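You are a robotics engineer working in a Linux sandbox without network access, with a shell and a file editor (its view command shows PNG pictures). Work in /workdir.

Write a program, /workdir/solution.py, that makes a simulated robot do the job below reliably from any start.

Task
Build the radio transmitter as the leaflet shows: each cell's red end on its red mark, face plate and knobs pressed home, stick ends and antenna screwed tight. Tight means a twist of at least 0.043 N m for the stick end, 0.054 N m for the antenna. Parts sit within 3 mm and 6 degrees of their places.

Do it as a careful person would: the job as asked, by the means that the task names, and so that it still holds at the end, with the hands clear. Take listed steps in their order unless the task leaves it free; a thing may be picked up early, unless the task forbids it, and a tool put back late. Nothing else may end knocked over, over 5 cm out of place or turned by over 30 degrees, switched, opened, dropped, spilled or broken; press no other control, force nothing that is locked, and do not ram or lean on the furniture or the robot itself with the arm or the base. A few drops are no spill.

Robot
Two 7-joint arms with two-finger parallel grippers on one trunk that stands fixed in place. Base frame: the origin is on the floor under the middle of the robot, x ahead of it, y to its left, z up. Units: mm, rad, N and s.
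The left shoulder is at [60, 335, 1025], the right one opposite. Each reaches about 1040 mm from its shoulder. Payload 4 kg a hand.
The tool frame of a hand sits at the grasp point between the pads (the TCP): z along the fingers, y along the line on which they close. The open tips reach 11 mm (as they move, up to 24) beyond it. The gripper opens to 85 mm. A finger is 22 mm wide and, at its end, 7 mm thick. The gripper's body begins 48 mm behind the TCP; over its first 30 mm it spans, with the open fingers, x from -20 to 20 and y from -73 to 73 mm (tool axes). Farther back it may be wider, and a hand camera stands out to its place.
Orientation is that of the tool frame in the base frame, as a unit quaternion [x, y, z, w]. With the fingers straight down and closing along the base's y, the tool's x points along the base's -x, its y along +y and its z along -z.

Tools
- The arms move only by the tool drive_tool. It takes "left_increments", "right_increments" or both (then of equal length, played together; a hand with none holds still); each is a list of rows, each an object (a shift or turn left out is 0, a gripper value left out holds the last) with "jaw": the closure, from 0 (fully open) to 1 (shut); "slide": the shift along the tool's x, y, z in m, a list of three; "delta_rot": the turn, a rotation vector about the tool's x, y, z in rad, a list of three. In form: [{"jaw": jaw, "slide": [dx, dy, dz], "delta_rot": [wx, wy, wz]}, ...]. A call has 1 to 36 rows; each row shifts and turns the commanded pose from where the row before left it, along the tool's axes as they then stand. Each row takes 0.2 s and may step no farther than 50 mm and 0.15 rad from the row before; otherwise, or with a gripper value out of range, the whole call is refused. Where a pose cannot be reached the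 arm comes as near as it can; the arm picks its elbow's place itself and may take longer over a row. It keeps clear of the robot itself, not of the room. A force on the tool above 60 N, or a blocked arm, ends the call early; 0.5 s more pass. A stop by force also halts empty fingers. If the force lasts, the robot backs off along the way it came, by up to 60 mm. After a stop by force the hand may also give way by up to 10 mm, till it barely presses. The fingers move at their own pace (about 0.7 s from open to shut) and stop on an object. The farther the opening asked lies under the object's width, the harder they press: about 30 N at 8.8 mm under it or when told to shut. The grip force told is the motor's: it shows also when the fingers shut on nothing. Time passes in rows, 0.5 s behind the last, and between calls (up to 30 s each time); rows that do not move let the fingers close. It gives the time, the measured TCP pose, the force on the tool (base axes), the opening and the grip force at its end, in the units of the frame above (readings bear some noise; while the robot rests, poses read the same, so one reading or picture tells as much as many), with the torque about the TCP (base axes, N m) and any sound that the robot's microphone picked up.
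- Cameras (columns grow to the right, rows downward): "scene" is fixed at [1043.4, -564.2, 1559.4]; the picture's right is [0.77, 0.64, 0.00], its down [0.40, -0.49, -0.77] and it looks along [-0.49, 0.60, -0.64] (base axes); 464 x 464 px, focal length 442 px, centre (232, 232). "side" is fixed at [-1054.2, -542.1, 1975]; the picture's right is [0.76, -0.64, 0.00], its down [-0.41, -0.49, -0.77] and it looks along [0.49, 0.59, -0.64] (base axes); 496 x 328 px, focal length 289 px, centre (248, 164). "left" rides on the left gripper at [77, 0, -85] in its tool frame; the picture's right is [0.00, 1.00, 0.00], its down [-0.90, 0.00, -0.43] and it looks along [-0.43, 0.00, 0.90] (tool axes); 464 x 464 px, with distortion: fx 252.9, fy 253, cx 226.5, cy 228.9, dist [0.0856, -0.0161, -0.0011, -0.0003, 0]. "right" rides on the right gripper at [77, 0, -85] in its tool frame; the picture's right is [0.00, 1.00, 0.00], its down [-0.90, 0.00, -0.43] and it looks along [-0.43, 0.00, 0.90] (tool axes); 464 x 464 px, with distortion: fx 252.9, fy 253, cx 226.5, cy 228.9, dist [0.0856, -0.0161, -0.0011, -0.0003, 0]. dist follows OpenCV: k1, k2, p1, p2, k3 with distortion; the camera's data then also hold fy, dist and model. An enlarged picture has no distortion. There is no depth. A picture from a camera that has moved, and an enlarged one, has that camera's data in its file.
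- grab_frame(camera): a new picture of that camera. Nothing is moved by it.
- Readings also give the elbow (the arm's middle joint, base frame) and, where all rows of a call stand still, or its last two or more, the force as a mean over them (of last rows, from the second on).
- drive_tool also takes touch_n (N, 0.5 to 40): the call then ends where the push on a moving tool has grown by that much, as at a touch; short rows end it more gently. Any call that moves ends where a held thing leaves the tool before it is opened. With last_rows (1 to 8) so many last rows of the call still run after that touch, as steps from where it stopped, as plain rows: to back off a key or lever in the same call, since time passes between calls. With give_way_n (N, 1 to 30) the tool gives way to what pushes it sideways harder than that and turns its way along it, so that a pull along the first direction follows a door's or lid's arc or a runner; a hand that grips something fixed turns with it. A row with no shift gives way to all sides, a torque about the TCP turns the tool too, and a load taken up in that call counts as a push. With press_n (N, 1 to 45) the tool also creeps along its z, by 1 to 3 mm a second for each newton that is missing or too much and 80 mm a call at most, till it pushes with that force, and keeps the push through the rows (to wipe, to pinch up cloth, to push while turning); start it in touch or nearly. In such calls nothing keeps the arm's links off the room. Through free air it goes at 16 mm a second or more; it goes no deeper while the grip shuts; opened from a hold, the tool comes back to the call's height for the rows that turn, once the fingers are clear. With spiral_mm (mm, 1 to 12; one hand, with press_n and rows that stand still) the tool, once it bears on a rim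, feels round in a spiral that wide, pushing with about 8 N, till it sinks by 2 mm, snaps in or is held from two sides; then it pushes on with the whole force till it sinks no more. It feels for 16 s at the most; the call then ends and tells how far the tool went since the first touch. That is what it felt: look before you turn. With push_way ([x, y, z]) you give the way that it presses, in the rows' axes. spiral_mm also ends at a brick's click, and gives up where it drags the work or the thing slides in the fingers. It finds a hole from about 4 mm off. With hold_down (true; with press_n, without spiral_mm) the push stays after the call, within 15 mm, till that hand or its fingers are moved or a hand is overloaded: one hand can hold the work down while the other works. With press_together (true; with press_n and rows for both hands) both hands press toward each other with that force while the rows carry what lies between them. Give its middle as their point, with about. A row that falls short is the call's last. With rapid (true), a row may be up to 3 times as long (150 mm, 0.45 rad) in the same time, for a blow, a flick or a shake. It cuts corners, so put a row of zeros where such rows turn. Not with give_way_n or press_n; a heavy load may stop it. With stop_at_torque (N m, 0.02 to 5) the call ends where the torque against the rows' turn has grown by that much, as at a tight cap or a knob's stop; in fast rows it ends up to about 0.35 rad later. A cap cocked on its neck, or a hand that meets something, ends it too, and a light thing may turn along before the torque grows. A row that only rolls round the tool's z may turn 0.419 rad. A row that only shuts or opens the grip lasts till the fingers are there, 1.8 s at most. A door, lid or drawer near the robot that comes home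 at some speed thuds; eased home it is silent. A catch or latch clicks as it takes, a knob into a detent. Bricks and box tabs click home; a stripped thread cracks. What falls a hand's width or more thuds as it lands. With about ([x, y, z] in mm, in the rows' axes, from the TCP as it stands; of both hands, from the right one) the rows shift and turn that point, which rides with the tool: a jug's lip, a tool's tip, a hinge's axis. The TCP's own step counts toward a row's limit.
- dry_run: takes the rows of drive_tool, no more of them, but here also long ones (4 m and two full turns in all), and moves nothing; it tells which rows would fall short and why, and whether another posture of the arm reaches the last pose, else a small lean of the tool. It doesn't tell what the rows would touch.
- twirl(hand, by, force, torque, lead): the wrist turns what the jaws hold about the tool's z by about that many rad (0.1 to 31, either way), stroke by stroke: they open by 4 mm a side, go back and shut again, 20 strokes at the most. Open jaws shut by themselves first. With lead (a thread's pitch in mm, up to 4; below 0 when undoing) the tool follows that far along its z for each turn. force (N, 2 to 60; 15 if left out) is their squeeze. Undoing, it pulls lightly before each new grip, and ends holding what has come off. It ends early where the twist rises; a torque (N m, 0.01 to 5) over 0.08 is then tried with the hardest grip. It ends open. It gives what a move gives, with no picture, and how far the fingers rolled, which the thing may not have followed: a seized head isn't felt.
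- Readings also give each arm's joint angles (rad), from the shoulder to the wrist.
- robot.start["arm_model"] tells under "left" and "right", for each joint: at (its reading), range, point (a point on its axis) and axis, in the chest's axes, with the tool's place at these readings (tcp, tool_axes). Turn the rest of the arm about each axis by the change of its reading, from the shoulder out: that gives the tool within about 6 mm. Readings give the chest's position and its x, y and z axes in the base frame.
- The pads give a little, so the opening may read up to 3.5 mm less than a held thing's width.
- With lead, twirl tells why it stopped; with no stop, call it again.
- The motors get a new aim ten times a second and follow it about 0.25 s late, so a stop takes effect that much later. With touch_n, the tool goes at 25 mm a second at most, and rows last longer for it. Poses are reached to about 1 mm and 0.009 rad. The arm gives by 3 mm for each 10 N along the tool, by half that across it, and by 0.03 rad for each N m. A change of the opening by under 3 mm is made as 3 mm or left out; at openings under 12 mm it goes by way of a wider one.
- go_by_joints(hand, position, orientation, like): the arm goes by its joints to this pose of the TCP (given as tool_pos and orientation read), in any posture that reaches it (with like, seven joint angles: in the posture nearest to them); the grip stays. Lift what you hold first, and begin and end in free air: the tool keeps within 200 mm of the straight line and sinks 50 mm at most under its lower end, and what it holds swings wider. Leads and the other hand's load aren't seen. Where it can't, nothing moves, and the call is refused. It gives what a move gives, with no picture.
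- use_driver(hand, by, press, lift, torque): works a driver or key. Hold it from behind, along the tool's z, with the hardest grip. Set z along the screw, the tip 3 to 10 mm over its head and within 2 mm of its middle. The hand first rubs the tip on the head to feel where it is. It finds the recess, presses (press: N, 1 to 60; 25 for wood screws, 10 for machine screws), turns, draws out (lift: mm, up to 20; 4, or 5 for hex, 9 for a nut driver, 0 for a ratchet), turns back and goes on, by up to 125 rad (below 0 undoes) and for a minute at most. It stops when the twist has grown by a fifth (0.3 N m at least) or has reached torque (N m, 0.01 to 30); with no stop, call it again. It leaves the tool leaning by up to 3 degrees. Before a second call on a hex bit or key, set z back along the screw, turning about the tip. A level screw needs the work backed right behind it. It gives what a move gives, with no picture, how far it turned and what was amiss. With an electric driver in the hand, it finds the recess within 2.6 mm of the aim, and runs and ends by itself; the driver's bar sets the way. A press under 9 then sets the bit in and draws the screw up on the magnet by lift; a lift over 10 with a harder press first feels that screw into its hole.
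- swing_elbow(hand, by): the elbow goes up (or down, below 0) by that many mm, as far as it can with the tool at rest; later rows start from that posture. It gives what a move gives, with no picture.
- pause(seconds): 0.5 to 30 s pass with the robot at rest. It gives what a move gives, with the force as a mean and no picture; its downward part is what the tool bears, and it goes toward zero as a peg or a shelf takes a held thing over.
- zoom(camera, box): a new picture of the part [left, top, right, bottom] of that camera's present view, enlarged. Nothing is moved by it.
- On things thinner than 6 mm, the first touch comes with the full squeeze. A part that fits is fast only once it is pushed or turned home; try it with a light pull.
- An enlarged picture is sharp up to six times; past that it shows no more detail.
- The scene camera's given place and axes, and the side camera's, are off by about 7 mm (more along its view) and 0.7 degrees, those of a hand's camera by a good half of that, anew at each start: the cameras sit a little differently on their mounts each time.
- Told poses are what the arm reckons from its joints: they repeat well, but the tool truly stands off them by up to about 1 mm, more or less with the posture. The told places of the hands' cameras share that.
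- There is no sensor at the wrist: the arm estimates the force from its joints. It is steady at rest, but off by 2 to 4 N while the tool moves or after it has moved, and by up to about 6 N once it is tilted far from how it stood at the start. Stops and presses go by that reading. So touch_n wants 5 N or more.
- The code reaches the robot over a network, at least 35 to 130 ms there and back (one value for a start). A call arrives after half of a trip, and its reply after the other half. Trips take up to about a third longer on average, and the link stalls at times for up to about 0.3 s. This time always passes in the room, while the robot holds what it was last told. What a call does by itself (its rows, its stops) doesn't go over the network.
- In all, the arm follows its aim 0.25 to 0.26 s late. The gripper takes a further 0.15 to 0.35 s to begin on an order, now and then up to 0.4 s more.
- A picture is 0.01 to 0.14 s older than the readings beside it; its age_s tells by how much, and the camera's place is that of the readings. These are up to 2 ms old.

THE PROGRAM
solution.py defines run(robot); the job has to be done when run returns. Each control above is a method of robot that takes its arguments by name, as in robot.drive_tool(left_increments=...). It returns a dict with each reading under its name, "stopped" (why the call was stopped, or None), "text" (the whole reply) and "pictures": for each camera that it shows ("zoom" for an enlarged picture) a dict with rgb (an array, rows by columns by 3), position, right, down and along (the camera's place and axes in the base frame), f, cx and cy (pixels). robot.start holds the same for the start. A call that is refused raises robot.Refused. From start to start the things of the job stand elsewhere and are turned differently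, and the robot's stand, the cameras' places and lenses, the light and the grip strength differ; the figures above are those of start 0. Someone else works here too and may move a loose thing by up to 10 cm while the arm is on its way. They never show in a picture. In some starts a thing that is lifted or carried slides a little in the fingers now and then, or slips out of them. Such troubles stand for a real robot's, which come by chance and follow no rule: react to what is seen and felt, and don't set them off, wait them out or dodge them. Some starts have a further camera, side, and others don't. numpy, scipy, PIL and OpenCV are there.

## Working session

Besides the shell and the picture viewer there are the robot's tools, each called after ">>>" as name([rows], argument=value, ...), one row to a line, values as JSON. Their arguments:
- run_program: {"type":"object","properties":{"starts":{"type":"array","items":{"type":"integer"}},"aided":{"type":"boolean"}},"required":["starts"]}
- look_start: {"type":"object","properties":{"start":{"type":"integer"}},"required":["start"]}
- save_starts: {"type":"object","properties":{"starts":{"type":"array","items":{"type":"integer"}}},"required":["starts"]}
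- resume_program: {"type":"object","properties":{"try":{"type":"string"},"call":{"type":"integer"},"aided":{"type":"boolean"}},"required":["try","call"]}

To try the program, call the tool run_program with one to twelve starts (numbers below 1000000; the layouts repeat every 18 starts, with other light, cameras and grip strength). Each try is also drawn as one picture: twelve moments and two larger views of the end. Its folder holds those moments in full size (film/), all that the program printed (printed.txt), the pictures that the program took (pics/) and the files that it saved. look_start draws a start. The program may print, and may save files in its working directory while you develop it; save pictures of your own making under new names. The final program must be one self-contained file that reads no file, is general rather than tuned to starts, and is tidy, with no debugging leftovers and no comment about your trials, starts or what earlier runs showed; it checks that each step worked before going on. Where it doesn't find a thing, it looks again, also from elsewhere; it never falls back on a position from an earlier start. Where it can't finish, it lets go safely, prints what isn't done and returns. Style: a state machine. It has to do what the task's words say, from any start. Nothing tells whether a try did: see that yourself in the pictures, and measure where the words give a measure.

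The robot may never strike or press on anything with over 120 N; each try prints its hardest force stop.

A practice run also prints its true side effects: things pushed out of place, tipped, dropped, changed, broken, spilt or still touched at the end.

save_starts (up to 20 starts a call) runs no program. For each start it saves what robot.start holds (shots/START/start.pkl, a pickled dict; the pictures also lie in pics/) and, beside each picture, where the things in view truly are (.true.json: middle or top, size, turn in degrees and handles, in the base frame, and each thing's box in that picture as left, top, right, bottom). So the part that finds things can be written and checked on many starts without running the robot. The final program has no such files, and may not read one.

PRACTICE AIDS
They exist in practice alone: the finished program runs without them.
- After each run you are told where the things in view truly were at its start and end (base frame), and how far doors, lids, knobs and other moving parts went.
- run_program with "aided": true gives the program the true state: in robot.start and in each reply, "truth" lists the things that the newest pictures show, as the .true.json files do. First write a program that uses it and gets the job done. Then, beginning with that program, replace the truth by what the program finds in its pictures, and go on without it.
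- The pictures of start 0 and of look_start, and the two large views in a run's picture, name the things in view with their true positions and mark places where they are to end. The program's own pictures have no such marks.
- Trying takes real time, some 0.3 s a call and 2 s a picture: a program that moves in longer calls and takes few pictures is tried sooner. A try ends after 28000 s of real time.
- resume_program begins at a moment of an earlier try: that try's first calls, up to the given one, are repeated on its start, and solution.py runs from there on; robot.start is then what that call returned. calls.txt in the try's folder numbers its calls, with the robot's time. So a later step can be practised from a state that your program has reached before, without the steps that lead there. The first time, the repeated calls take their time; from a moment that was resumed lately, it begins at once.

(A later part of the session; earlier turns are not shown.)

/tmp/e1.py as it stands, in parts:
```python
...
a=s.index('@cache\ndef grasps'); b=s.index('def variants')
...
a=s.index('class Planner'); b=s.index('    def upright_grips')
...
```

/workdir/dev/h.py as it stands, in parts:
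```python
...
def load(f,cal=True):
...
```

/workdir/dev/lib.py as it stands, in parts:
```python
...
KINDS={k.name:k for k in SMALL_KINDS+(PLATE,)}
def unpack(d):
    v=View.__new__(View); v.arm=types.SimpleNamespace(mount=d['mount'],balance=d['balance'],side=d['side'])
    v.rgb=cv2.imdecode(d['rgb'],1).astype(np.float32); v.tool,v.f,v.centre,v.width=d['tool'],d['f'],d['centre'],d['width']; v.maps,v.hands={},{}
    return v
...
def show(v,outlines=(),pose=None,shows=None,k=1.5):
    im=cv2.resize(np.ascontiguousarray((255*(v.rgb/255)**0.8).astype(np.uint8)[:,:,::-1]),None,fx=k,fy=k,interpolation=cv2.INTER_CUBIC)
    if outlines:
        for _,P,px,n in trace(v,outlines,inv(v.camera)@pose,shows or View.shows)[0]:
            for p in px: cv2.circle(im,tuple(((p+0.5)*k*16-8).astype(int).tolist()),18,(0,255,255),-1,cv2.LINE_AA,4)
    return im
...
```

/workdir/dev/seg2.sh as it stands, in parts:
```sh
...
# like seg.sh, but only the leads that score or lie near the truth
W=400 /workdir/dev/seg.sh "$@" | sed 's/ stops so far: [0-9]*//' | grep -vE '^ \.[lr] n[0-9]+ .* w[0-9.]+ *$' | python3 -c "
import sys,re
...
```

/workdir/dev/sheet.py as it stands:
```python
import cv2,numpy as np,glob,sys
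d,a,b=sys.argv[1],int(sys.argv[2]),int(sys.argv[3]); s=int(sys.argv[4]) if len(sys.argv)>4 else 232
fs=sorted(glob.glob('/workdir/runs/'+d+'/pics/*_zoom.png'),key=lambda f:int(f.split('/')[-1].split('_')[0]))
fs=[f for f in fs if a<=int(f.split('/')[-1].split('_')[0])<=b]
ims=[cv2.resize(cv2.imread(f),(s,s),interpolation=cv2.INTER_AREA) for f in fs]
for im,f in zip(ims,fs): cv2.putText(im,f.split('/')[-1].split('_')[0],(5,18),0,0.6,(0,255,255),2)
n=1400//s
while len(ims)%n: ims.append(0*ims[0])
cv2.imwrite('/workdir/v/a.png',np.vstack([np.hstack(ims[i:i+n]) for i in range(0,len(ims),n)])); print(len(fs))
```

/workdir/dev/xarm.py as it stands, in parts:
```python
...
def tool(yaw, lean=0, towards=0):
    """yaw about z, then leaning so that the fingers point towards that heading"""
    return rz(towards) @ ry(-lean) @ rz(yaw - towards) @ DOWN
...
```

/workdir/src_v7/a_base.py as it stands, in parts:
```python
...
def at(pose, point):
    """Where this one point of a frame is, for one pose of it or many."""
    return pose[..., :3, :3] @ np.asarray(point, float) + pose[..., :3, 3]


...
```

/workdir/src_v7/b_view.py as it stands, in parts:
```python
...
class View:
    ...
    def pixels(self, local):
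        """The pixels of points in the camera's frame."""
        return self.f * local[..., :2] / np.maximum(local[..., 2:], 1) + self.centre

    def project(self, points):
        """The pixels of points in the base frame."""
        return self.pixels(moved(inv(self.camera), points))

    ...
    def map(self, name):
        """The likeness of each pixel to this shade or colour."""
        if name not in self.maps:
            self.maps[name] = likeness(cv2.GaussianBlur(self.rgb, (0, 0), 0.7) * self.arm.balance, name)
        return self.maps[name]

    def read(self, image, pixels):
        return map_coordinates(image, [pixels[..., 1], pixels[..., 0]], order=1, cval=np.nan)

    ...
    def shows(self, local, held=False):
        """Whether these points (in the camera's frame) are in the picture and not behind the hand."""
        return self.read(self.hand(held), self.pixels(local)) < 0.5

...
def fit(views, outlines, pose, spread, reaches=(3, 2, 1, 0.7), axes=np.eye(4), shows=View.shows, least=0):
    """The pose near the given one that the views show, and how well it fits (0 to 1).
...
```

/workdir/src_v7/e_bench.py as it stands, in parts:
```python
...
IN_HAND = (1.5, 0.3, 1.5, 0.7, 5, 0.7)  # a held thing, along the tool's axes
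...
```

```bash
cd /workdir && grep -nE "^(INSPECT|PICK|CARRY|INSERT|SCREW|RECOVER|SURVEY|SET_DOWN).*antenna" runs/033_start131/log.txt | tr '\n' ';'; echo; awk '/^INSPECT.*antenna/{p=1} p' runs/033_start131/log.txt | grep -vE '^    \.[lr] n[0-9]+ .* w[0-9.]+ +(stops so far: 0)? *$' | sed 's/ stops so far: [0-9]*//' | cut -c1-190 | head -120; python - <<'E'
import pickle,numpy as np
f=open('runs/033_start131/rec.pkl','rb'); pickle.load(f); i=0; last=None
while True:
    try: n,r=pickle.load(f)
    except EOFError: break
    i+=1
    if isinstance(r,dict):
        for t in r.get('truth') or []:
            if 'grease' in t['name']:
                c=tuple(np.round(t['centre'],1))
                if c!=last: print(i,n,c,r.get('left_tool_pos')); last=c
E
```

```text
686:INSPECT #550 t1209 antenna;692:PICK #554 t1215 antenna;701:CARRY #562 t1234 antenna;729:INSERT #567 t1240 antenna;734:SCREW #571 t1248 antenna;744:RECOVER #579 t1274 antenna;745:SURVEY #579 t1274 antenna;747:INSPECT #579 t1274 antenna;753:RECOVER #583 t1280 antenna;754:SURVEY #583 t1280 antenna;763:INSPECT #595 t1299 antenna;769:RECOVER #599 t1306 antenna;770:SURVEY #599 t1306 antenna;788:INSPECT #626 t1344 antenna;794:RECOVER #630 t1350 antenna;795:SURVEY #630 t1350 antenna;822:INSPECT #668 t1399 antenna;828:PICK #672 t1404 antenna;836:CARRY #679 t1418 antenna;842:INSERT #682 t1425 antenna;847:SCREW #686 t1434 antenna;913:RECOVER #736 t1584 antenna;
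INSPECT #550 t1209 antenna
   ways antenna 2 1.10 [560.9 -81.2 795.5] y-56.4 t0.1 TRUE d[-0.1  0.8 -0.5] y-148 t0
PLAN #554 t1215 antenna
   move antenna right w14 gap5.0 c0.8 seat=True lean 26>26 take[561.5 -88.8 797.6] put[753.   43.  834.3]
PICK #554 t1215 antenna
   fit pick antenna sup 0.97 d[ 0.1 -0.7  0.1] r[ 0.1  0.  -0.7] TRUE d[ 0.   0.2 -0.4] y-148 t0
    .r n21 [561.3 -89.4 797.2] e[-0.2  0.2 -0.5] a0.2 F[-2.1 -1.1  3.4] w23.6 touch=7 
CARRY #562 t1234 antenna
   fit attempt antenna sup 0.50 d[ 0.  -0.1 -0.1] r[ 0.6 -0.3  0. ] TRUE d[-0.1 -0.4 -1.5] y146 t1
   fit attempt antenna sup 0.47 d[ 1.1  0.3 -0.2] r[ 0.3  0.5 -0.1] TRUE d[-3.  -2.  -3.8] y146 t1
   fit attempt antenna sup 0.38 d[ 2.9  1.2 -0.8] r[ 1.6 -1.6  0. ] TRUE d[-1.3 -1.2 -4.3] y146 t1
   fit attempt antenna sup 0.34 d[-0.7 -0.4 -0.1] r[-0.9  1.7 -0. ] TRUE d[-4.7 -2.6 -3.7] y146 t1
   fit attempt antenna sup 0.67 d[-1.4 -0.8  0.3] r[-0.1 -0.9  0.1] TRUE d[-3.6 -2.  -7.7] y146 t1
   fit attempt antenna sup 0.54 d[ 0.5  0.1 -0.2] r[ 1.4 -1.8  0. ] TRUE d[-1.8 -1.3 -8.3] y146 t1
   fit attempt antenna sup 0.44 d[-2.2 -1.5  0.4] r[-1.1  2.9  0.1] TRUE d[-4.2 -2.8 -7.6] y146 t1
   fit attempt antenna sup 0.00 d[-0. -0. -0.] r[-0.  0. -0.] TRUE d[-0.1 -0.2 -1.4] y146 t1
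   fit attempt antenna sup 0.50 d[ 0.  -0.1 -0.1] r[ 0.6 -0.3  0. ] TRUE d[-0.1 -0.4 -1.5] y146 t1
   fit attempt antenna sup 0.32 d[-0.3 -0.1  0. ] r[0.3 0.4 0.1] TRUE d[-0.4 -0.3 -1.3] y146 t1
   fit attempt antenna sup 0.00 d[0.1 0.2 0.7] r[-0.4  0.1  0.1] TRUE d[ 2.   1.  -5.1] y146 t1
   fit attempt antenna sup 0.47 d[-1.3 -0.6  0.1] r[-1.   1.5  0. ] TRUE d[ 0.6  0.3 -5.7] y146 t1
   fit attempt antenna sup 0.31 d[-2.1 -1.4  0.4] r[0.3 0.8 0.1] TRUE d[-0.2 -0.7 -5.5] y146 t1
   fit attempt antenna sup 0.00 d[-0. -0. -0.] r[-0.  0. -0.] TRUE d[3.9 1.8 0.9] y146 t1
   fit attempt antenna sup 0.42 d[-0.9 -0.6  0.2] r[-0.3 -1.1 -0. ] TRUE d[2.9 1.3 1. ] y146 t1
   fit attempt antenna sup 0.33 d[0.1 0.2 0.1] r[-0.  -1.4 -0.1] TRUE d[3.8 2.  1. ] y146 t1
   fit attempt antenna sup 0.00 d[ 0. -0.  0.] r[-0.  0. -0.] TRUE d[ 5.8  2.8 -3.6] y146 t1
   fit attempt antenna sup 0.28 d[-0.2 -0.3 -0.1] r[-0.3  2.  -0. ] TRUE d[ 5.8  2.6 -3.7] y146 t1
   fit attempt antenna sup 0.43 d[ 1.   0.3 -0.3] r[ 1.2 -1.9  0.1] TRUE d[ 6.7  3.  -4. ] y146 t1
   fit locate_case face plate sup 0.73 d[ 0.2 -0.6 -0.2] r[0.  0.  0.2] TRUE d[ 0.2  0.4 -0.4] y-90 t0
   rise 0.0
   fit attempt antenna sup 0.57 d[ 0.5  0.1 -0.2] r[ 0.7 -0.4  0. ] TRUE d[-2.  -1.6 -8.5] y146 t12
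   fit locate_case face plate sup 0.67 d[-0.2 -0.3 -0. ] r[0. 0. 0.] TRUE d[-0.   0.1 -0.3] y-90 t0
   rise 0.0
INSERT #567 t1240 antenna
    .r n5 [754.5  43.4 854.6] e[-0.4 -0.1  0.3] a0.1 F[-2.4 -1.4  1.8] w13.7 touch=12 
    .r n9 [754.7  43.7 842.2] e[-0.2  0.2  0.4] a0.1 F[-2.3 -2.2  1.3] w13.7 touch=6 
SCREW #571 t1248 antenna
   fit locate_case face plate sup 0.99 d[-0.   0.4 -0.2] r[-0.   0.  -0.1] TRUE d[-0.   0.5 -0.5] y-90 t0
    .l n28 [753.1  41.3 835.1] e[-0.3 -0.7 -1.9] a0.2 F[0.1 1.2 1.9] w22.0 touch=7 
    .l n14 [758.5  53.3 826.6] e[  1.2  -0.3 -10.4] a0.0 F[ 0.6 -1.3  1.4] w0.0 press=4 
    .l JUMP [758.6  53.5 826.1]
  SETBACK the antenna is not between the fingers
RECOVER #579 t1274 antenna
SURVEY #579 t1274 antenna
CHOOSE #579 t1274 antenna
INSPECT #579 t1274 antenna
   ways antenna 2 0.25 [757.9  45.6 845.1] y-102.6 t2.9 TRUE d[36.9 -3.4 50.1] y-58 t92
   ways antenna 2 0.52 [721.1  57.5 817.2] y-74.5 t76.8 ; 0.50 [720.9  57.3 816.1] y113.5 t99.1 TRUE d[ 0.1  8.5 22.2] y-58 t92
  SETBACK the antenna is not where it was
RECOVER #583 t1280 antenna
SURVEY #583 t1280 antenna
   ways antenna 1 0.75 [ 633.8 -290.   746.5] y93.5 t90.0 TRUE d[ -87.2 -339.   -48.5] y-58 t92
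CHOOSE #595 t1299 antenna
INSPECT #595 t1299 antenna
   ways antenna 2 0.31 [ 634.7 -288.9  746.5] y89.7 t90.0 ; 0.29 [ 636.4 -289.3  746.5] y-87.3 t90.0 TRUE d[ -86.3 -337.9  -48.5] y-58 t92
   ways antenna 2 0.33 [ 630.7 -288.   746.6] y90.7 t90.0 ; 0.29 [ 628.6 -288.3  746.5] y-89.7 t90.0 TRUE d[ -90.3 -337.   -48.4] y-58 t92
  SETBACK the antenna is not where it was
RECOVER #599 t1306 antenna
SURVEY #599 t1306 antenna
   ways antenna 1 0.71 [ 561.3 -298.   746.5] y94.8 t90.0 ; 0.63 [ 561.5 -298.   746.5] y-82.3 t90.0 TRUE d[-159.7 -347.   -48.5] y-58 t92
   ways antenna 1 0.82 [664.3 483.  746.5] y-88.5 t90.0 ; 0.80 [652.6 482.8 746.5] y89.1 t90.0 TRUE d[-56.7 434.  -48.5] y-58 t92
CHOOSE #626 t1344 antenna
INSPECT #626 t1344 antenna
   ways antenna 2 0.64 [667.8 482.4 746.5] y91.5 t90.0 ; 0.61 [665.2 482.4 746.5] y-91.4 t90.0 TRUE d[-53.2 433.4 -48.5] y-58 t92
   ways antenna 2 0.66 [677.2 480.8 746.7] y-90.2 t90.0 ; 0.61 [675.8 480.6 746.6] y82.3 t90.0 TRUE d[-43.8 431.8 -48.3] y-58 t92
  SETBACK the antenna is not where it was
RECOVER #630 t1350 antenna
SURVEY #630 t1350 antenna
   ways antenna 1 0.70 [ 568.6 -297.6  746.5] y95.0 t90.0 ; 0.67 [ 567.1 -297.8  746.5] y-82.4 t90.0 TRUE d[-152.4 -346.6  -48.5] y-58 t92
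   ways antenna 1 0.44 [476.  238.7 746.5] y-109.2 t90.0 TRUE d[-245.   189.7  -48.5] y-58 t92
   ways antenna 1 0.67 [943.7 132.1 746.5] y-22.9 t90.0 ; 0.62 [943.9 132.7 746.5] y161.4 t90.0 TRUE d[222.7  83.1 -48.5] y-58 t92
   ways antenna 1 0.86 [650.2 482.6 746.5] y-90.7 t90.0 ; 0.76 [658.5 481.8 746.5] y88.2 t90.0 TRUE d[-70.8 433.6 -48.5] y-58 t92
   ways antenna 1 0.75 [715.2  48.9 795.6] y-53.1 t90.0 ; 0.69 [715.8  49.7 795.6] y124.0 t90.0 TRUE d[-5.8 -0.1  0.6] y-58 t92
   ways antenna 1 0.41 [461.3 206.8 746.5] y-151.4 t90.0 ; 0.34 [461.1 207.3 746.5] y27.3 t90.0 TRUE d[-259.7  157.8  -48.5] y-58 t92
   ways antenna 1 0.66 [478.1 109.9 746.5] y-179.9 t90.0 ; 0.61 [478.2 112.  746.5] y178.4 t90.0 TRUE d[-242.9   60.9  -48.5] y-58 t92
   ways antenna 1 0.45 [600.  418.7 776.1] y-61.6 t144.1 TRUE d[-121.   369.7  -18.9] y-58 t92
   ways antenna 1 0.61 [942.  138.1 746.5] y159.3 t90.0 ; 0.55 [941.9 138.2 746.5] y-16.6 t90.0 TRUE d[221.   89.1 -48.5] y-58 t92
   ways antenna 1 1.10 [721.   49.3 795.6] y-51.8 t90.0 TRUE d[-0.   0.3  0.6] y-58 t92
CHOOSE #668 t1399 antenna
INSPECT #668 t1399 antenna
   ways antenna 2 1.08 [720.9  49.5 795.5] y-51.1 t90.0 TRUE d[-0.1  0.5  0.5] y-58 t92
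PLAN #672 t1404 antenna
   move antenna left w14 gap5.0 c5.2 seat=True lean 39>52 take[725.5  53.1 815.6] put[745.2  32.6 826.1]
PICK #672 t1404 antenna
   fit pick antenna sup 0.89 d[ 0.1 -1.2 -0. ] r[ 0.1 -0.1  0.2] TRUE d[-0.  -0.7  0.5] y-58 t92
    .l n1 [724.8  51.5 842.7] e[-0.7 -0.4 -0.1] a0.3 F[-1.2  0.7  1.6] w24.5 touch=12 
    .l n7 [725.4  52.  815.2] e[-0.1  0.1 -0.4] a0.1 F[0.4 0.9 3.3] w24.5 touch=7 
CARRY #679 t1418 antenna
   fit attempt antenna sup 0.96 d[0.4 0.2 0.6] r[-1.2  1.3 -0. ] TRUE d[-1.1 -0.4 -0.1] y-157 t2
   fit locate_case face plate sup 0.63 d[-0.2 -0.9 -0.1] r[-0.  0.  0.] TRUE d[-0.2 -0.4 -0.7] y-90 t0
   rise 0.0
INSERT #682 t1425 antenna
    .l n5 [744.9  31.9 839.8] e[-0.3 -0.2  0.1] a0.1 F[-0.8  1.2  1.7] w13.7 touch=12 
    .l n9 [745.   31.8 828.1] e[-0.2 -0.3  0.9] a0.1 F[-0.1  1.7  4.2] w13.7 touch=6 
SCREW #686 t1434 antenna
   fit locate_case face plate sup 0.99 d[0.3 0.9 0.1] r[-0. -0.  0.] TRUE d[ 0.   0.5 -0.6] y-90 t0
    .l n28 [754.1  40.3 835.7] e[ 0.5 -1.5 -1.2] a0.3 F[1.4 0.6 2.3] w22.3 touch=7 
    .l n14 [757.   52.3 836.1] e[-0.1 -1.3 -0.8] a0.3 F[-2.3 -2.3  4.5] w13.7 press=4 
    .l JUMP [757.   52.3 836.2]
    .l n14 [756.9  52.1 835.8] e[-0.2 -1.5 -0.8] a0.5 F[-1.8 -4.4  4.1] w13.7 press=4 
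    .l JUMP [756.9  52.1 835.8]
    .l n14 [755.5  51.7 836.8] e[-1.6 -1.9  0.5] a0.1 F[-1.6 -2.8  3.6] w13.7 press=4 
    .l JUMP [755.5  51.7 836.8]
TEST #720 t1549 antenna
   fit flute_pattern antenna sup 0.97 d[-1.   1.  -0.3] r[ 0.6  0.  -0.2] TRUE d[-0.1  1.3 -0.4] y-157 t0
   pattern corr 0.02 peak 15
   fit locate_case face plate sup 0.98 d[-1.  -0.2  0. ] r[-0.  0.  0.] TRUE d[ 0.1  0.3 -0.6] y-90 t0
    .l n29 [752.8  42.2 835. ] e[0.5 0.1 1.1] a0.1 F[-0.3 -0.8  1.3] w21.6 touch=7 
   fit flute_pattern antenna sup 0.99 d[0.2 0.8 0. ] r[-0.  -0.1 -0.1] TRUE d[ 0.1  1.9 -0.1] y-158 t0
   pattern corr 0.99 peak 15
CHECK #732 t1579 antenna
   fit seated antenna sup 0.95 d[ 0.5  0.4 -0.3] r[-0.5 -0.   0. ] TRUE d[ 0.4  1.6 -0.4] y-158 t0
CHOOSE #734 t1582 antenna
REVIEW #734 t1582 antenna
   fit locate_case face plate sup 1.00 d[ 0.4 -0.6  0.2] r[-0.1  0.  -0.3] TRUE d[ 0.5 -0.2 -0.3] y-90 t0
   fit seated face plate sup 0.98 d[ 0.  0. -0.] r[-0.2  0.1 -0. ] TRUE d[ 0.5 -0.1 -0.3] y-90 t0
   fit seated stick end sup 0.95 d[0.7 0.  0.6] r[ 0.7  1.8 -0. ] TRUE d[ 0.5  0.7 -0.1] y130 t0
   fit seated stick end sup 0.91 d[ 0.  -0.4  0.5] r[ 1.2  0.7 -0. ] TRUE d[ 0.2  0.4 -0.1] y-138 t0
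   fit seated menu knob sup 0.96 d[-0.1 -0.1 -0.3] r[ 0.1  0.4 -0.2] TRUE d[-0.1  0.2 -0.6] y-122 t0
   fit seated trim knob sup 1.00 d[ 0.1 -0.  -0.2] r[-0.1 -0.4  0. ] TRUE d[-0.   0.4  0.2] y-66 t0
   fit seated trim knob sup 1.00 d[ 0.2  0.  -0.1] r[-0.2  0.   0. ] TRUE d[0.1 0.2 0.5] y-104 t0
1 go_by_joints (np.float64(590.0), np.float64(420.0), np.float64(769.0)) [449.7, 380.6, 999.9]
532 drive_tool (np.float64(590.0), np.float64(421.0), np.float64(769.0)) [571.5, 366.8, 771.6]
```

```bash
cd /workdir && cat > dev/t62.py <<'E'
import re,glob,numpy as np
for f in sorted(glob.glob('/workdir/runs/0[23]*/log.txt')):
    if f[14:17]<'024': continue
    grp=[]; hdr=''
    for l in open(f).read().split('\n')+['']:
        m=re.match(r'   fit attempt (.*) sup ([\d.]+) d\[(.*?)\] r\[(.*?)\] ?(?:TRUE d\[(.*?)\] y(\S+) t(\S+))?',l)
        if m: grp.append((m[1],float(m[2]),np.linalg.norm([float(x) for x in m[5].split()]) if m[5] else np.nan,m[7])); continue
        if len(grp)>1:
            b=max(range(1,len(grp)),key=lambda i:grp[i][1])
            print(f[14:26],hdr,'%-14s nominal %.2f err %.1f t%s | alt#%d %.2f err %.1f %s'%(*grp[0],b,*grp[b][1:3],'TAKEN' if grp[b][1]>grp[0][1]+0.15 else ''),l.strip()[:50] if 'SETBACK' in l else '')
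        grp=[]
        if l.startswith('CARRY'): hdr=l.split()[1]
E
python dev/t62.py; head -c 2500 dev/t56.py; echo ------; head -c 2500 dev/t60.py
```

```text
024_start54/ #366 stick end      nominal 0.55 err 1.2 t86 | alt#15 0.66 err 4.0  
024_start54/ #542 antenna        nominal 0.56 err 1.1 t0 | alt#5 0.56 err 8.2  
024_start55/ #135 cell           nominal 0.68 err 1.3 t11 | alt#9 0.69 err 2.9  
024_start55/ #503 antenna        nominal 0.54 err 1.0 t0 | alt#14 0.62 err 3.0  
024_start56/ #649 trim knob      nominal 0.69 err 1.1 t2 | alt#11 0.81 err 2.7  
024_start56/ #676 antenna        nominal 0.53 err 1.1 t1 | alt#11 0.70 err 4.9 TAKEN 
024_start57/ #232 stick end      nominal 0.62 err 1.6 t1 | alt#11 0.68 err 3.1  
024_start57/ #322 stick end      nominal 0.69 err 1.1 t87 | alt#7 0.92 err 1.3 TAKEN 
024_start57/ #343 stick end      nominal 0.68 err 2.1 t3 | alt#8 0.68 err 2.1  
024_start57/ #515 antenna        nominal 0.44 err 1.0 t1 | alt#5 0.57 err 8.0  
024_start58/ #256 stick end      nominal 0.58 err 1.2 t2 | alt#8 0.58 err 1.2  
024_start58/ #413 stick end      nominal 0.70 err 2.7 t1 | alt#7 0.72 err 2.6  
024_start58/ #577 antenna        nominal 0.45 err 1.5 t1 | alt#5 0.60 err 7.5  
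024_start61/ #284 stick end      nominal 0.63 err 0.5 t3 | alt#4 0.66 err 5.1  
024_start61/ #581 antenna        nominal 0.54 err 0.6 t1 | alt#11 0.56 err 5.0  
024_start62/ #443 stick end      nominal 0.64 err 0.9 t2 | alt#8 0.64 err 0.9  
024_start62/ #619 antenna        nominal 0.56 err 1.6 t1 | alt#5 0.74 err 8.0 TAKEN 
024_start65/ #175 cell           nominal 0.70 err 0.6 t12 | alt#8 0.70 err 0.6  
024_start65/ #485 antenna        nominal 0.38 err 0.6 t0 | alt#5 0.50 err 8.1  SETBACK the antenna does not sit in the fingers as
024_start65/ #503 antenna        nominal 0.41 err 1.0 t1 | alt#11 0.46 err 5.7  
024_start66/ #130 cell           nominal 0.65 err 1.2 t10 | alt#8 0.65 err 1.2  
024_start66/ #149 cell           nominal 0.70 err 1.8 t11 | alt#8 0.70 err 1.8  
024_start66/ #362 stick end      nominal 0.70 err 1.3 t4 | alt#8 0.70 err 1.3  
024_start66/ #500 trim knob      nominal 0.70 err 2.7 t89 | alt#9 0.71 err 2.3  
024_start66/ #500 trim knob      nominal 0.65 err 3.7 t84 | alt#15 0.69 err 2.4  
024_start66/ #533 trim knob      nominal 0.69 err 1.0 t90 | alt#7 0.74 err 0.7  
024_start66/ #533 trim knob      nominal 0.67 err 1.6 t90 | alt#7 0.73 err 0.9  
024_start66/ #596 trim knob      nominal 0.61 err 1.1 t89 | alt#12 0.74 err 4.3  
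024_start66/ #624 trim knob      nominal 0.61 err 4.6 t90 | alt#10 0.76 err 3.7  
024_start68/ #128 cell           nominal 0.70 err 1.8 t11 | alt#8 0.70 err 1.8  
024_start68/ #322 stick end      nominal 0.69 err 3.1 t86 | alt#10 0.98 err 5.4 TAKEN 
024_start68/ #535 antenna        nominal 0.41 err 1.4 t0 | alt#2 0.55 err 4.8  
024_start69/ #343 stick end      nominal 0.00 err 197.8 t87 | alt#1 0.00 err 200.8  SETBACK the stick end does not sit in the fingers 
024_start69/ #405 stick end      nominal 0.64 err 0.6 t89 | alt#15 0.76 err 3.8  
024_start71/ #264 stick end      nominal 0.62 err 1.5 t2 | alt#12 0.73 err 3.6  
024_start71/ #509 antenna        nominal 0.56 err 0.7 t1 | alt#8 0.56 err 0.7  
025_start77/ #177 cell           nominal 0.63 err 1.6 t10 | alt#9 0.67 err 4.2  
025_start80/ #349 stick end      nominal 0.52 err 1.8 t87 | alt#8 0.52 err 1.8  
025_start80/ #368 stick end      nominal 0.62 err 0.3 t2 | alt#7 0.69 err 0.9  
025_start81/ #250 stick end      nominal 0.56 err 1.2 t87 | alt#1 0.63 err 2.8  
025_start84/ #271 stick end      nominal 0.62 err 2.0 t2 | alt#6 0.81 err 7.8 TAKEN 
025_start84/ #302 stick end      nominal 0.66 err 0.9 t3 | alt#9 0.89 err 2.3 TAKEN 
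025_start84/ #413 stick end      nominal 0.69 err 1.2 t1 | alt#7 0.74 err 1.6  
025_start85/ #108 stick gimbal   nominal 0.46 err 9.3 t12 | alt#11 0.96 err 0.9 TAKEN 
025_start85/ #149 cell           nominal 0.66 err 1.5 t11 | alt#9 0.69 err 2.8  
025_start87/ #347 stick end      nominal 0.60 err 1.6 t1 | alt#5 0.63 err 6.6  
025_start88/ #372 stick end      nominal 0.63 err 0.8 t87 | alt#7 0.68 err 1.9  
025_start88/ #477 stick end      nominal 0.65 err 1.4 t1 | alt#8 0.65 err 1.4  
026_start91/ #145 radio module   nominal 0.68 err 0.7 t90 | alt#8 0.68 err 0.7  
026_start91/ #305 cell           nominal 0.65 err 1.6 t60 | alt#5 0.79 err 3.2  
026_start91/ #323 cell           nominal 0.67 err 2.1 t54 | alt#8 0.67 err 2.1  
026_start94/ #764 stick end      nominal 0.63 err 0.7 t1 | alt#12 0.71 err 4.0  
027_start92/ #601 stick gimbal   nominal 0.69 err 1.9 t5 | alt#7 0.76 err 0.7  
027_start97/ #397 cell           nominal 0.66 err 3.2 t31 | alt#8 0.66 err 3.2  
027_start97/ #819 stick end      nominal 0.61 err 1.2 t100 | alt#7 0.62 err 1.0  
027_start99/ #317 stick gimbal   nominal 0.35 err 12.1 t10 | alt#12 0.52 err 7.5 TAKEN SETBACK the stick gimbal does not sit in the finge
028_start100 #597 cell           nominal 0.68 err 1.2 t1 | alt#8 0.68 err 1.2  
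028_start100 #815 stick end      nominal 0.62 err 1.3 t85 | alt#1 0.74 err 4.3  
028_start100 #951 stick end      nominal 0.65 err 2.1 t86 | alt#1 0.65 err 2.1  
028_start100 #1293 antenna        nominal 0.51 err 1.1 t0 | alt#13 0.75 err 5.3 TAKEN 
028_start100 #1293 antenna        nominal 0.00 err 4.8 t8 | alt#5 0.85 err 4.2 TAKEN 
028_start101 #288 cell           nominal 0.60 err 3.2 t11 | alt#9 0.61 err 3.4  
028_start101 #504 stick end      nominal 0.64 err 2.3 t91 | alt#9 0.77 err 3.0  
028_start101 #525 stick end      nominal 0.67 err 1.4 t2 | alt#2 0.90 err 3.9 TAKEN 
028_start102 #206 cell           nominal 0.67 err 0.9 t11 | alt#8 0.67 err 0.9  
028_start103 #573 stick end      nominal 0.69 err 0.4 t1 | alt#8 0.69 err 0.4  
028_start104 #244 cell           nominal 0.69 err 1.9 t70 | alt#2 0.70 err 4.3  
028_start105 #199 stick gimbal   nominal 0.46 err 4.6 t11 | alt#10 0.92 err 2.9 TAKEN 
028_start105 #398 cell           nominal 0.67 err 2.3 t13 | alt#8 0.67 err 2.3  
028_start105 #485 cell           nominal 0.67 err 1.0 t103 | alt#7 0.69 err 1.2  
028_start105 #771 stick end      nominal 0.69 err 1.1 t1 | alt#13 0.80 err 1.8  
028_start105 #1074 antenna        nominal 0.52 err 1.0 t0 | alt#8 0.52 err 1.0  
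029_start106 #257 stick end      nominal 0.56 err nan tNone | alt#9 0.63 err nan  
029_start106 #366 stick end      nominal 0.56 err nan tNone | alt#7 0.57 err nan  
029_start107 #178 cell           nominal 0.65 err nan tNone | alt#5 0.70 err nan  
029_start107 #270 stick end      nominal 0.43 err nan tNone | alt#12 0.57 err nan  
029_start108 #159 cell           nominal 0.70 err nan tNone | alt#8 0.70 err nan  
029_start108 #358 stick end      nominal 0.65 err nan tNone | alt#7 0.79 err nan  
029_start108 #383 stick end      nominal 0.64 err nan tNone | alt#8 0.64 err nan  
029_start108 #383 stick end      nominal 0.70 err nan tNone | alt#8 0.70 err nan  
029_start110 #157 cell           nominal 0.67 err nan tNone | alt#8 0.67 err nan  
029_start110 #389 stick end      nominal 0.63 err nan tNone | alt#7 0.63 err nan  
029_start111 #140 stick gimbal   nominal 0.54 err nan tNone | alt#10 0.96 err nan TAKEN 
029_start111 #191 cell           nominal 0.64 err nan tNone | alt#14 0.68 err nan  
029_start111 #191 cell           nominal 0.60 err nan tNone | alt#9 0.64 err nan  
029_start111 #279 cell           nominal 0.69 err nan tNone | alt#7 0.71 err nan  
029_start111 #626 antenna        nominal 0.50 err nan tNone | alt#1 0.59 err nan  
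029_start112 #140 cell           nominal 0.63 err nan tNone | alt#8 0.63 err nan  
029_start112 #246 stick end      nominal 0.62 err nan tNone | alt#6 0.74 err nan  
029_start112 #370 stick end      nominal 0.67 err nan tNone | alt#7 0.70 err nan  
029_start113 #299 stick end      nominal 0.56 err nan tNone | alt#6 0.60 err nan  
029_start115 #348 stick end      nominal 0.59 err nan tNone | alt#11 0.71 err nan  
033_start128 #163 cell           nominal 0.67 err 0.6 t9 | alt#8 0.67 err 0.6  
033_start128 #395 stick end      nominal 0.60 err 0.8 t1 | alt#8 0.60 err 0.8  
033_start128 #395 stick end      nominal 0.65 err 0.9 t3 | alt#8 0.65 err 0.9  
033_start131 #562 antenna        nominal 0.50 err 1.6 t1 | alt#4 0.67 err 8.7 TAKEN 
033_start133 #160 cell           nominal 0.67 err 1.9 t11 | alt#8 0.67 err 1.9  
033_start133 #212 cell           nominal 0.65 err 1.0 t166 | alt#7 0.65 err 1.2  
033_start133 #326 stick end      nominal 0.66 err 1.3 t0 | alt#12 0.73 err 4.0  
# builds bench/load.pkl: in-hand views with the hold that the pick gave
exec(open('/workdir/dev/lib.py').read())
import re
out=[]
for d in sorted(glob.glob('/workdir/runs/02[3-8]_start*')):
    try: f=open(d+'/rec.pkl','rb')
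    except OSError: continue
    start=pickle.load(f); R=[None]
    while True:
        try: R.append(pickle.load(f))
        except EOFError: break
    log=open(d+'/log.txt').read(); H=list(harvest(d.split('/')[-1],'inspect')) or list(entries('i'+d.split('/')[-1]))
    def tp(r,side): return frame(Rotation.from_quat(r[side+'_orientation']).as_matrix(),r[side+'_tool_pos'])
    arms={}
    for e in H:
        v=e['views'][-1]; side=v['side']
        if side not in arms and R[e['call']][0]=='zoom':
            told=inv(tp(start,side))@camera_pose(start['pictures'][side])
            off=(v['tool']-camera_pose(R[e['call']][1]['pictures']['zoom'])@inv(told))[:3,3]
            if norm(off)<5: arms[side]=(told,off,v['mount'],v['balance'])
    for m in re.finditer(r'move (.*) (left|right) w(\d+).*\nPICK #(\d+).*\n((?: .*\n)*)CARRY #(\d+).*\n((?: .*\n)*)(\w+) #(\d+)',log):
        name,side,n0,n,n1=m[1],m[2],int(m[4]),int(m[6]),int(m[9])
        if side not in arms: continue
        c=[e for e in H if e['call']<=n0 and e['kind']==name]
        if not c: continue
        k=KINDS[name]; pose=c[-1]['res'][0][1]
        p=re.search(r'fit pick .* d\[(.*?)\] r\[(.*?)\]',m[5]); dd,rr=(np.array(p[i].split(),float) for i in(1,2))
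        cen=at(pose,np.vstack([o.points for o in k.outlines]).mean(0)); pose=shift(dd)@about(cen,spin(rr,1))@pose
        told,off,mount,bal=arms[side]
        grip=shift(off)@tp(R[n-1][1],side); hold=inv(grip)@pose
        axis_pt=at(hold,[*k.solids[-1].mean(0)[:2],0]); 
        if k.turns==ROUND and abs(hold[1,2])<0.5:
            hold=swing(hold[:3,2],hold[:3,2]*[1,0,1])@shift(-at(hold,k.middle))@hold; hold=shift(at(inv(grip)@pose,k.middle)*[1,0,1])@hold
        for i in range(n+1,n1+1):
            if R[i][0]=='zoom':
                r=R[i][1]; pic=r['pictures']['zoom']
                v=dict(rgb=pic['rgb'],tool=shift(off)@camera_pose(pic)@inv(told),f=pic['f'],centre=np.array([pic['cx'],pic['cy']])-0.5,width=R[n][1][side+'_width'],mount=mount,balance=bal,side=side)
                out.append(dict(run=d.split('/')[-1],call=i,kind=name,hold=hold,view=v,truth=r.get('truth') or [],next=m[8])); break
    print(d,len(out))
pickle.dump(out,open('/workdir/bench/load.pkl','wb'))
------
exec(open('/workdir/dev/lib.py').read())
E=pickle.load(open('/workdir/bench/load.pkl','rb'))
for e in E:
    v=unpack(e['view']); k=KINDS[e['kind']]; pose=v.tool@e['hold']
    murk = cv2.erode(v.map('black'), np.ones((7, 7), np.uint8))*('black' in k.colours)
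    sh=lambda _,local: v.shows(local, True) & (v.read(murk, v.pixels(local)) < 0.5)
    a,b=(fit([v],k.outlines,pose,IN_HAND,axes=v.tool,shows=sh,least=l)[1] for l in (0,0.4))
    if a-b>0.04: print(e['run'],e['call'],k.name,'%.2f %.2f'%(a,b))
```

```bash
cd /workdir && cat dev/lib.py | head -60; sed -i "s#runs/02\[3-8\]_start\*#runs/0[23][3-8]_start*#" dev/t56.py && python dev/t56.py | tail -n 3; cat dev/t57.py | head -40
```

```text
import glob,pickle,types,sys
for f in sorted(glob.glob('/workdir/src/*.py')): exec(compile(open(f).read(),f,'exec'),globals())
sys.path.insert(0,'/workdir/dev')
from sheet import sheet
np.set_printoptions(precision=2, suppress=True, linewidth=220)
KINDS={k.name:k for k in SMALL_KINDS+(PLATE,)}
def unpack(d):
    v=View.__new__(View); v.arm=types.SimpleNamespace(mount=d['mount'],balance=d['balance'],side=d['side'])
    v.rgb=cv2.imdecode(d['rgb'],1).astype(np.float32); v.tool,v.f,v.centre,v.width=d['tool'],d['f'],d['centre'],d['width']; v.maps,v.hands={},{}
    return v
def entries(pat='023*'):
    for f in sorted(glob.glob('/workdir/bench/h2_%s.pkl'%pat)):
        for e in pickle.load(open(f,'rb')):
            e['run']=f.split('start')[1][:-4]; yield e
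def harvest(pat,who):
    for f in sorted(glob.glob('/workdir/runs/%s/harvest.pkl'%pat)):
        out={}
        with open(f,'rb') as g:
            while True:
                try: e=pickle.load(g)
                except EOFError: break
                e['run']=f.split('/')[-2]
                if e['who']==who: out[e['call'] if who=='inspect' else len(out)]=e
        yield from out.values()
def bench_of(e):
    b=Bench(e['board']); b.case=e['case']; load=None
    for n,p,fit_,held in e['things']:
        t=Thing(KINDS[n],p,fit_); b.things.append(t)
        if held: load=t
    return b,load
def truth(e,name,near=None):
    c=[t for t in e['truth'] if name in t['name']]
    return c and (c[0] if near is None else min(c,key=lambda t:norm(t['centre']-near)))
def show(v,outlines=(),pose=None,shows=None,k=1.5):
    im=cv2.resize(np.ascontiguousarray((255*(v.rgb/255)**0.8).astype(np.uint8)[:,:,::-1]),None,fx=k,fy=k,interpolation=cv2.INTER_CUBIC)
    if outlines:
        for _,P,px,n in trace(v,outlines,inv(v.camera)@pose,shows or View.shows)[0]:
            for p in px: cv2.circle(im,tuple(((p+0.5)*k*16-8).astype(int).tolist()),18,(0,255,255),-1,cv2.LINE_AA,4)
    return im
class FR:
    def __init__(s): s.start=pickle.load(open('/workdir/shots/0/start.pkl','rb'))
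def td(t): return 'lean%.0f%s r%.0f'%(angle_between(t[:3,2],-Z),'f' if t[2,0]>0.05 else 'n' if t[2,0]<-0.05 else '',np.degrees(np.arcsin(abs(t[2,1]))))
def case_of(name):
    e=pickle.load(open('/workdir/bench/p_%s.pkl'%name,'rb')); b,thing=bench_of(e); R=FR()
    return [Arm(R,s) for s in('left','right')],b,thing,e['seat']
def md(m): return '%s %s w%d g%.1f %s>%s c%.1f seat=%s put%s'%(m.thing.kind.name,m.arm.side[0],m.width,m.gap,td(m.take),td(m.put),m.cost,m.to_seat,np.round(m.put[:3,3]))
exec(open('/workdir/dev/lib.py').read())
E=[e for e in pickle.load(open('/workdir/bench/load.pkl','rb')) if e['kind']=='antenna']
ims=[]
for e in E:
    v=unpack(e['view']); k=ANTENNA; pose=v.tool@e['hold']
    murk = cv2.erode(v.map('black'), np.ones((7, 7), np.uint8))
    sh=lambda _,local: v.shows(local, True) & (v.read(murk, v.pixels(local)) < 0.5)
    p,s=fit([v],k.outlines,pose,IN_HAND,axes=v.tool,shows=sh)
    t=truth(e,'antenna'); ray=at(pose,k.middle)-v.camera[:3,3]
    n=sum(len(q[1]) for q in trace(v,k.outlines,inv(v.camera)@p,sh)[0])
    print(e['run'],e['call'],e['next'],'sup %.2f n%d'%(s,n),'ang %.0f'%angle_between(ray,pose[:3,2]),'guess',t and (at(pose,k.middle)-t['centre'])@v.tool[:3,:3],'fit',t and (at(p,k.middle)-t['centre'])@v.tool[:3,:3],t and t['tilt'],'%.0f'%angle_between(p[:3,2],Z))
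    if angle_between(ray,pose[:3,2])>160:
        im=show(v,k.outlines,p,sh,3); c=((v.project(at(p,k.middle)[None])[0]+.5)*3).astype(int)
        ims.append(('%s %d %.2f'%(e['run'][-3:],e['call'],s),im[c[1]-250:c[1]+250,c[0]-250:c[0]+250]))
sheet('/workdir/v/a.png',ims[-12:],4,375)Traceback (most recent call last):
  File "/workdir/dev/t56.py", line 2, in <module>
    exec(open('/workdir/dev/lib.py').read())
    ~~~~^^^^^^^^^^^^^^^^^^^^^^^^^^^^^^^^^^^^
  File "<string>", line 4, in <module>
  File "/workdir/dev/sheet.py", line 2, in <module>
    d,a,b=sys.argv[1],int(sys.argv[2]),int(sys.argv[3]); s=int(sys.argv[4]) if len(sys.argv)>4 else 232
          ~~~~~~~~^^^
IndexError: list index out of range
```

```bash
cd /workdir && mv dev/sheet.py dev/contact.py && cat > dev/sheet.py <<'E'
import cv2,numpy as np
def sheet(path,items,cols=4,size=350):
    ims=[]
    for label,im in items:
        im=cv2.resize(np.ascontiguousarray(im),(size,size),interpolation=cv2.INTER_AREA); cv2.putText(im,str(label),(4,16),0,0.5,(0,255,255),1); ims.append(im)
    while len(ims)%cols: ims.append(0*ims[0])
    cv2.imwrite(path,np.vstack([np.hstack(ims[i:i+cols]) for i in range(0,len(ims),cols)]))
E
python dev/t56.py | tail -n 2; cat > dev/t63.py <<'E'
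exec(open('/workdir/dev/lib.py').read())
name=sys.argv[1]
E=[e for e in pickle.load(open('/workdir/bench/load.pkl','rb')) if e['kind']==name]
rows=[]
for e in E:
    v=unpack(e['view']); k=KINDS[name]; pose=v.tool@e['hold']
    murk = cv2.erode(v.map('black'), np.ones((7, 7), np.uint8))*('black' in k.colours)
    sh=lambda _,local: v.shows(local, True) & (v.read(murk, v.pixels(local)) < 0.5)
    p,s=fit([v],k.outlines,pose,IN_HAND,axes=v.tool,shows=sh)
    im=show(v,k.outlines,p,sh,3); c=((v.project(at(p,k.middle)[None])[0]+.5)*3).astype(int); h=int(sys.argv[2])
    rows.append((s,'%s %d %.2f'%(e['run'][:3]+e['run'][9:],e['call'],s),im[max(c[1]-h,0):c[1]+h,max(c[0]-h,0):c[0]+h]))
rows.sort(key=lambda r:r[0]); print(len(rows),np.percentile([r[0] for r in rows],[5,25,50,75,95]))
sheet('/workdir/v/a.png',[r[1:] for r in rows[:16]+rows[-4:]],5,300)
E
python dev/t63.py 'stick end' 230
```

```text
/workdir/runs/033_start131 639
/workdir/runs/033_start133 656
132 [0.58 0.71 0.82 0.93 1.  ]Traceback (most recent call last):
  File "/workdir/dev/t63.py", line 13, in <module>
    sheet('/workdir/v/a.png',[r[1:] for r in rows[:16]+rows[-4:]],5,300)
    ~~~~~^^^^^^^^^^^^^^^^^^^^^^^^^^^^^^^^^^^^^^^^^^^^^^^^^^^^^^^^^^^^^^^
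  File "/workdir/dev/sheet.py", line 5, in sheet
    im=cv2.resize(np.ascontiguousarray(im),(size,size),interpolation=cv2.INTER_AREA); cv2.putText(im,str(label),(4,16),0,0.5,(0,255,255),1); ims.append(im)
cv2.error: OpenCV(4.12.0) /io/opencv/modules/imgproc/src/resize.cpp:4208: error: (-215:Assertion failed) !ssize.empty() in function 'resize'
```

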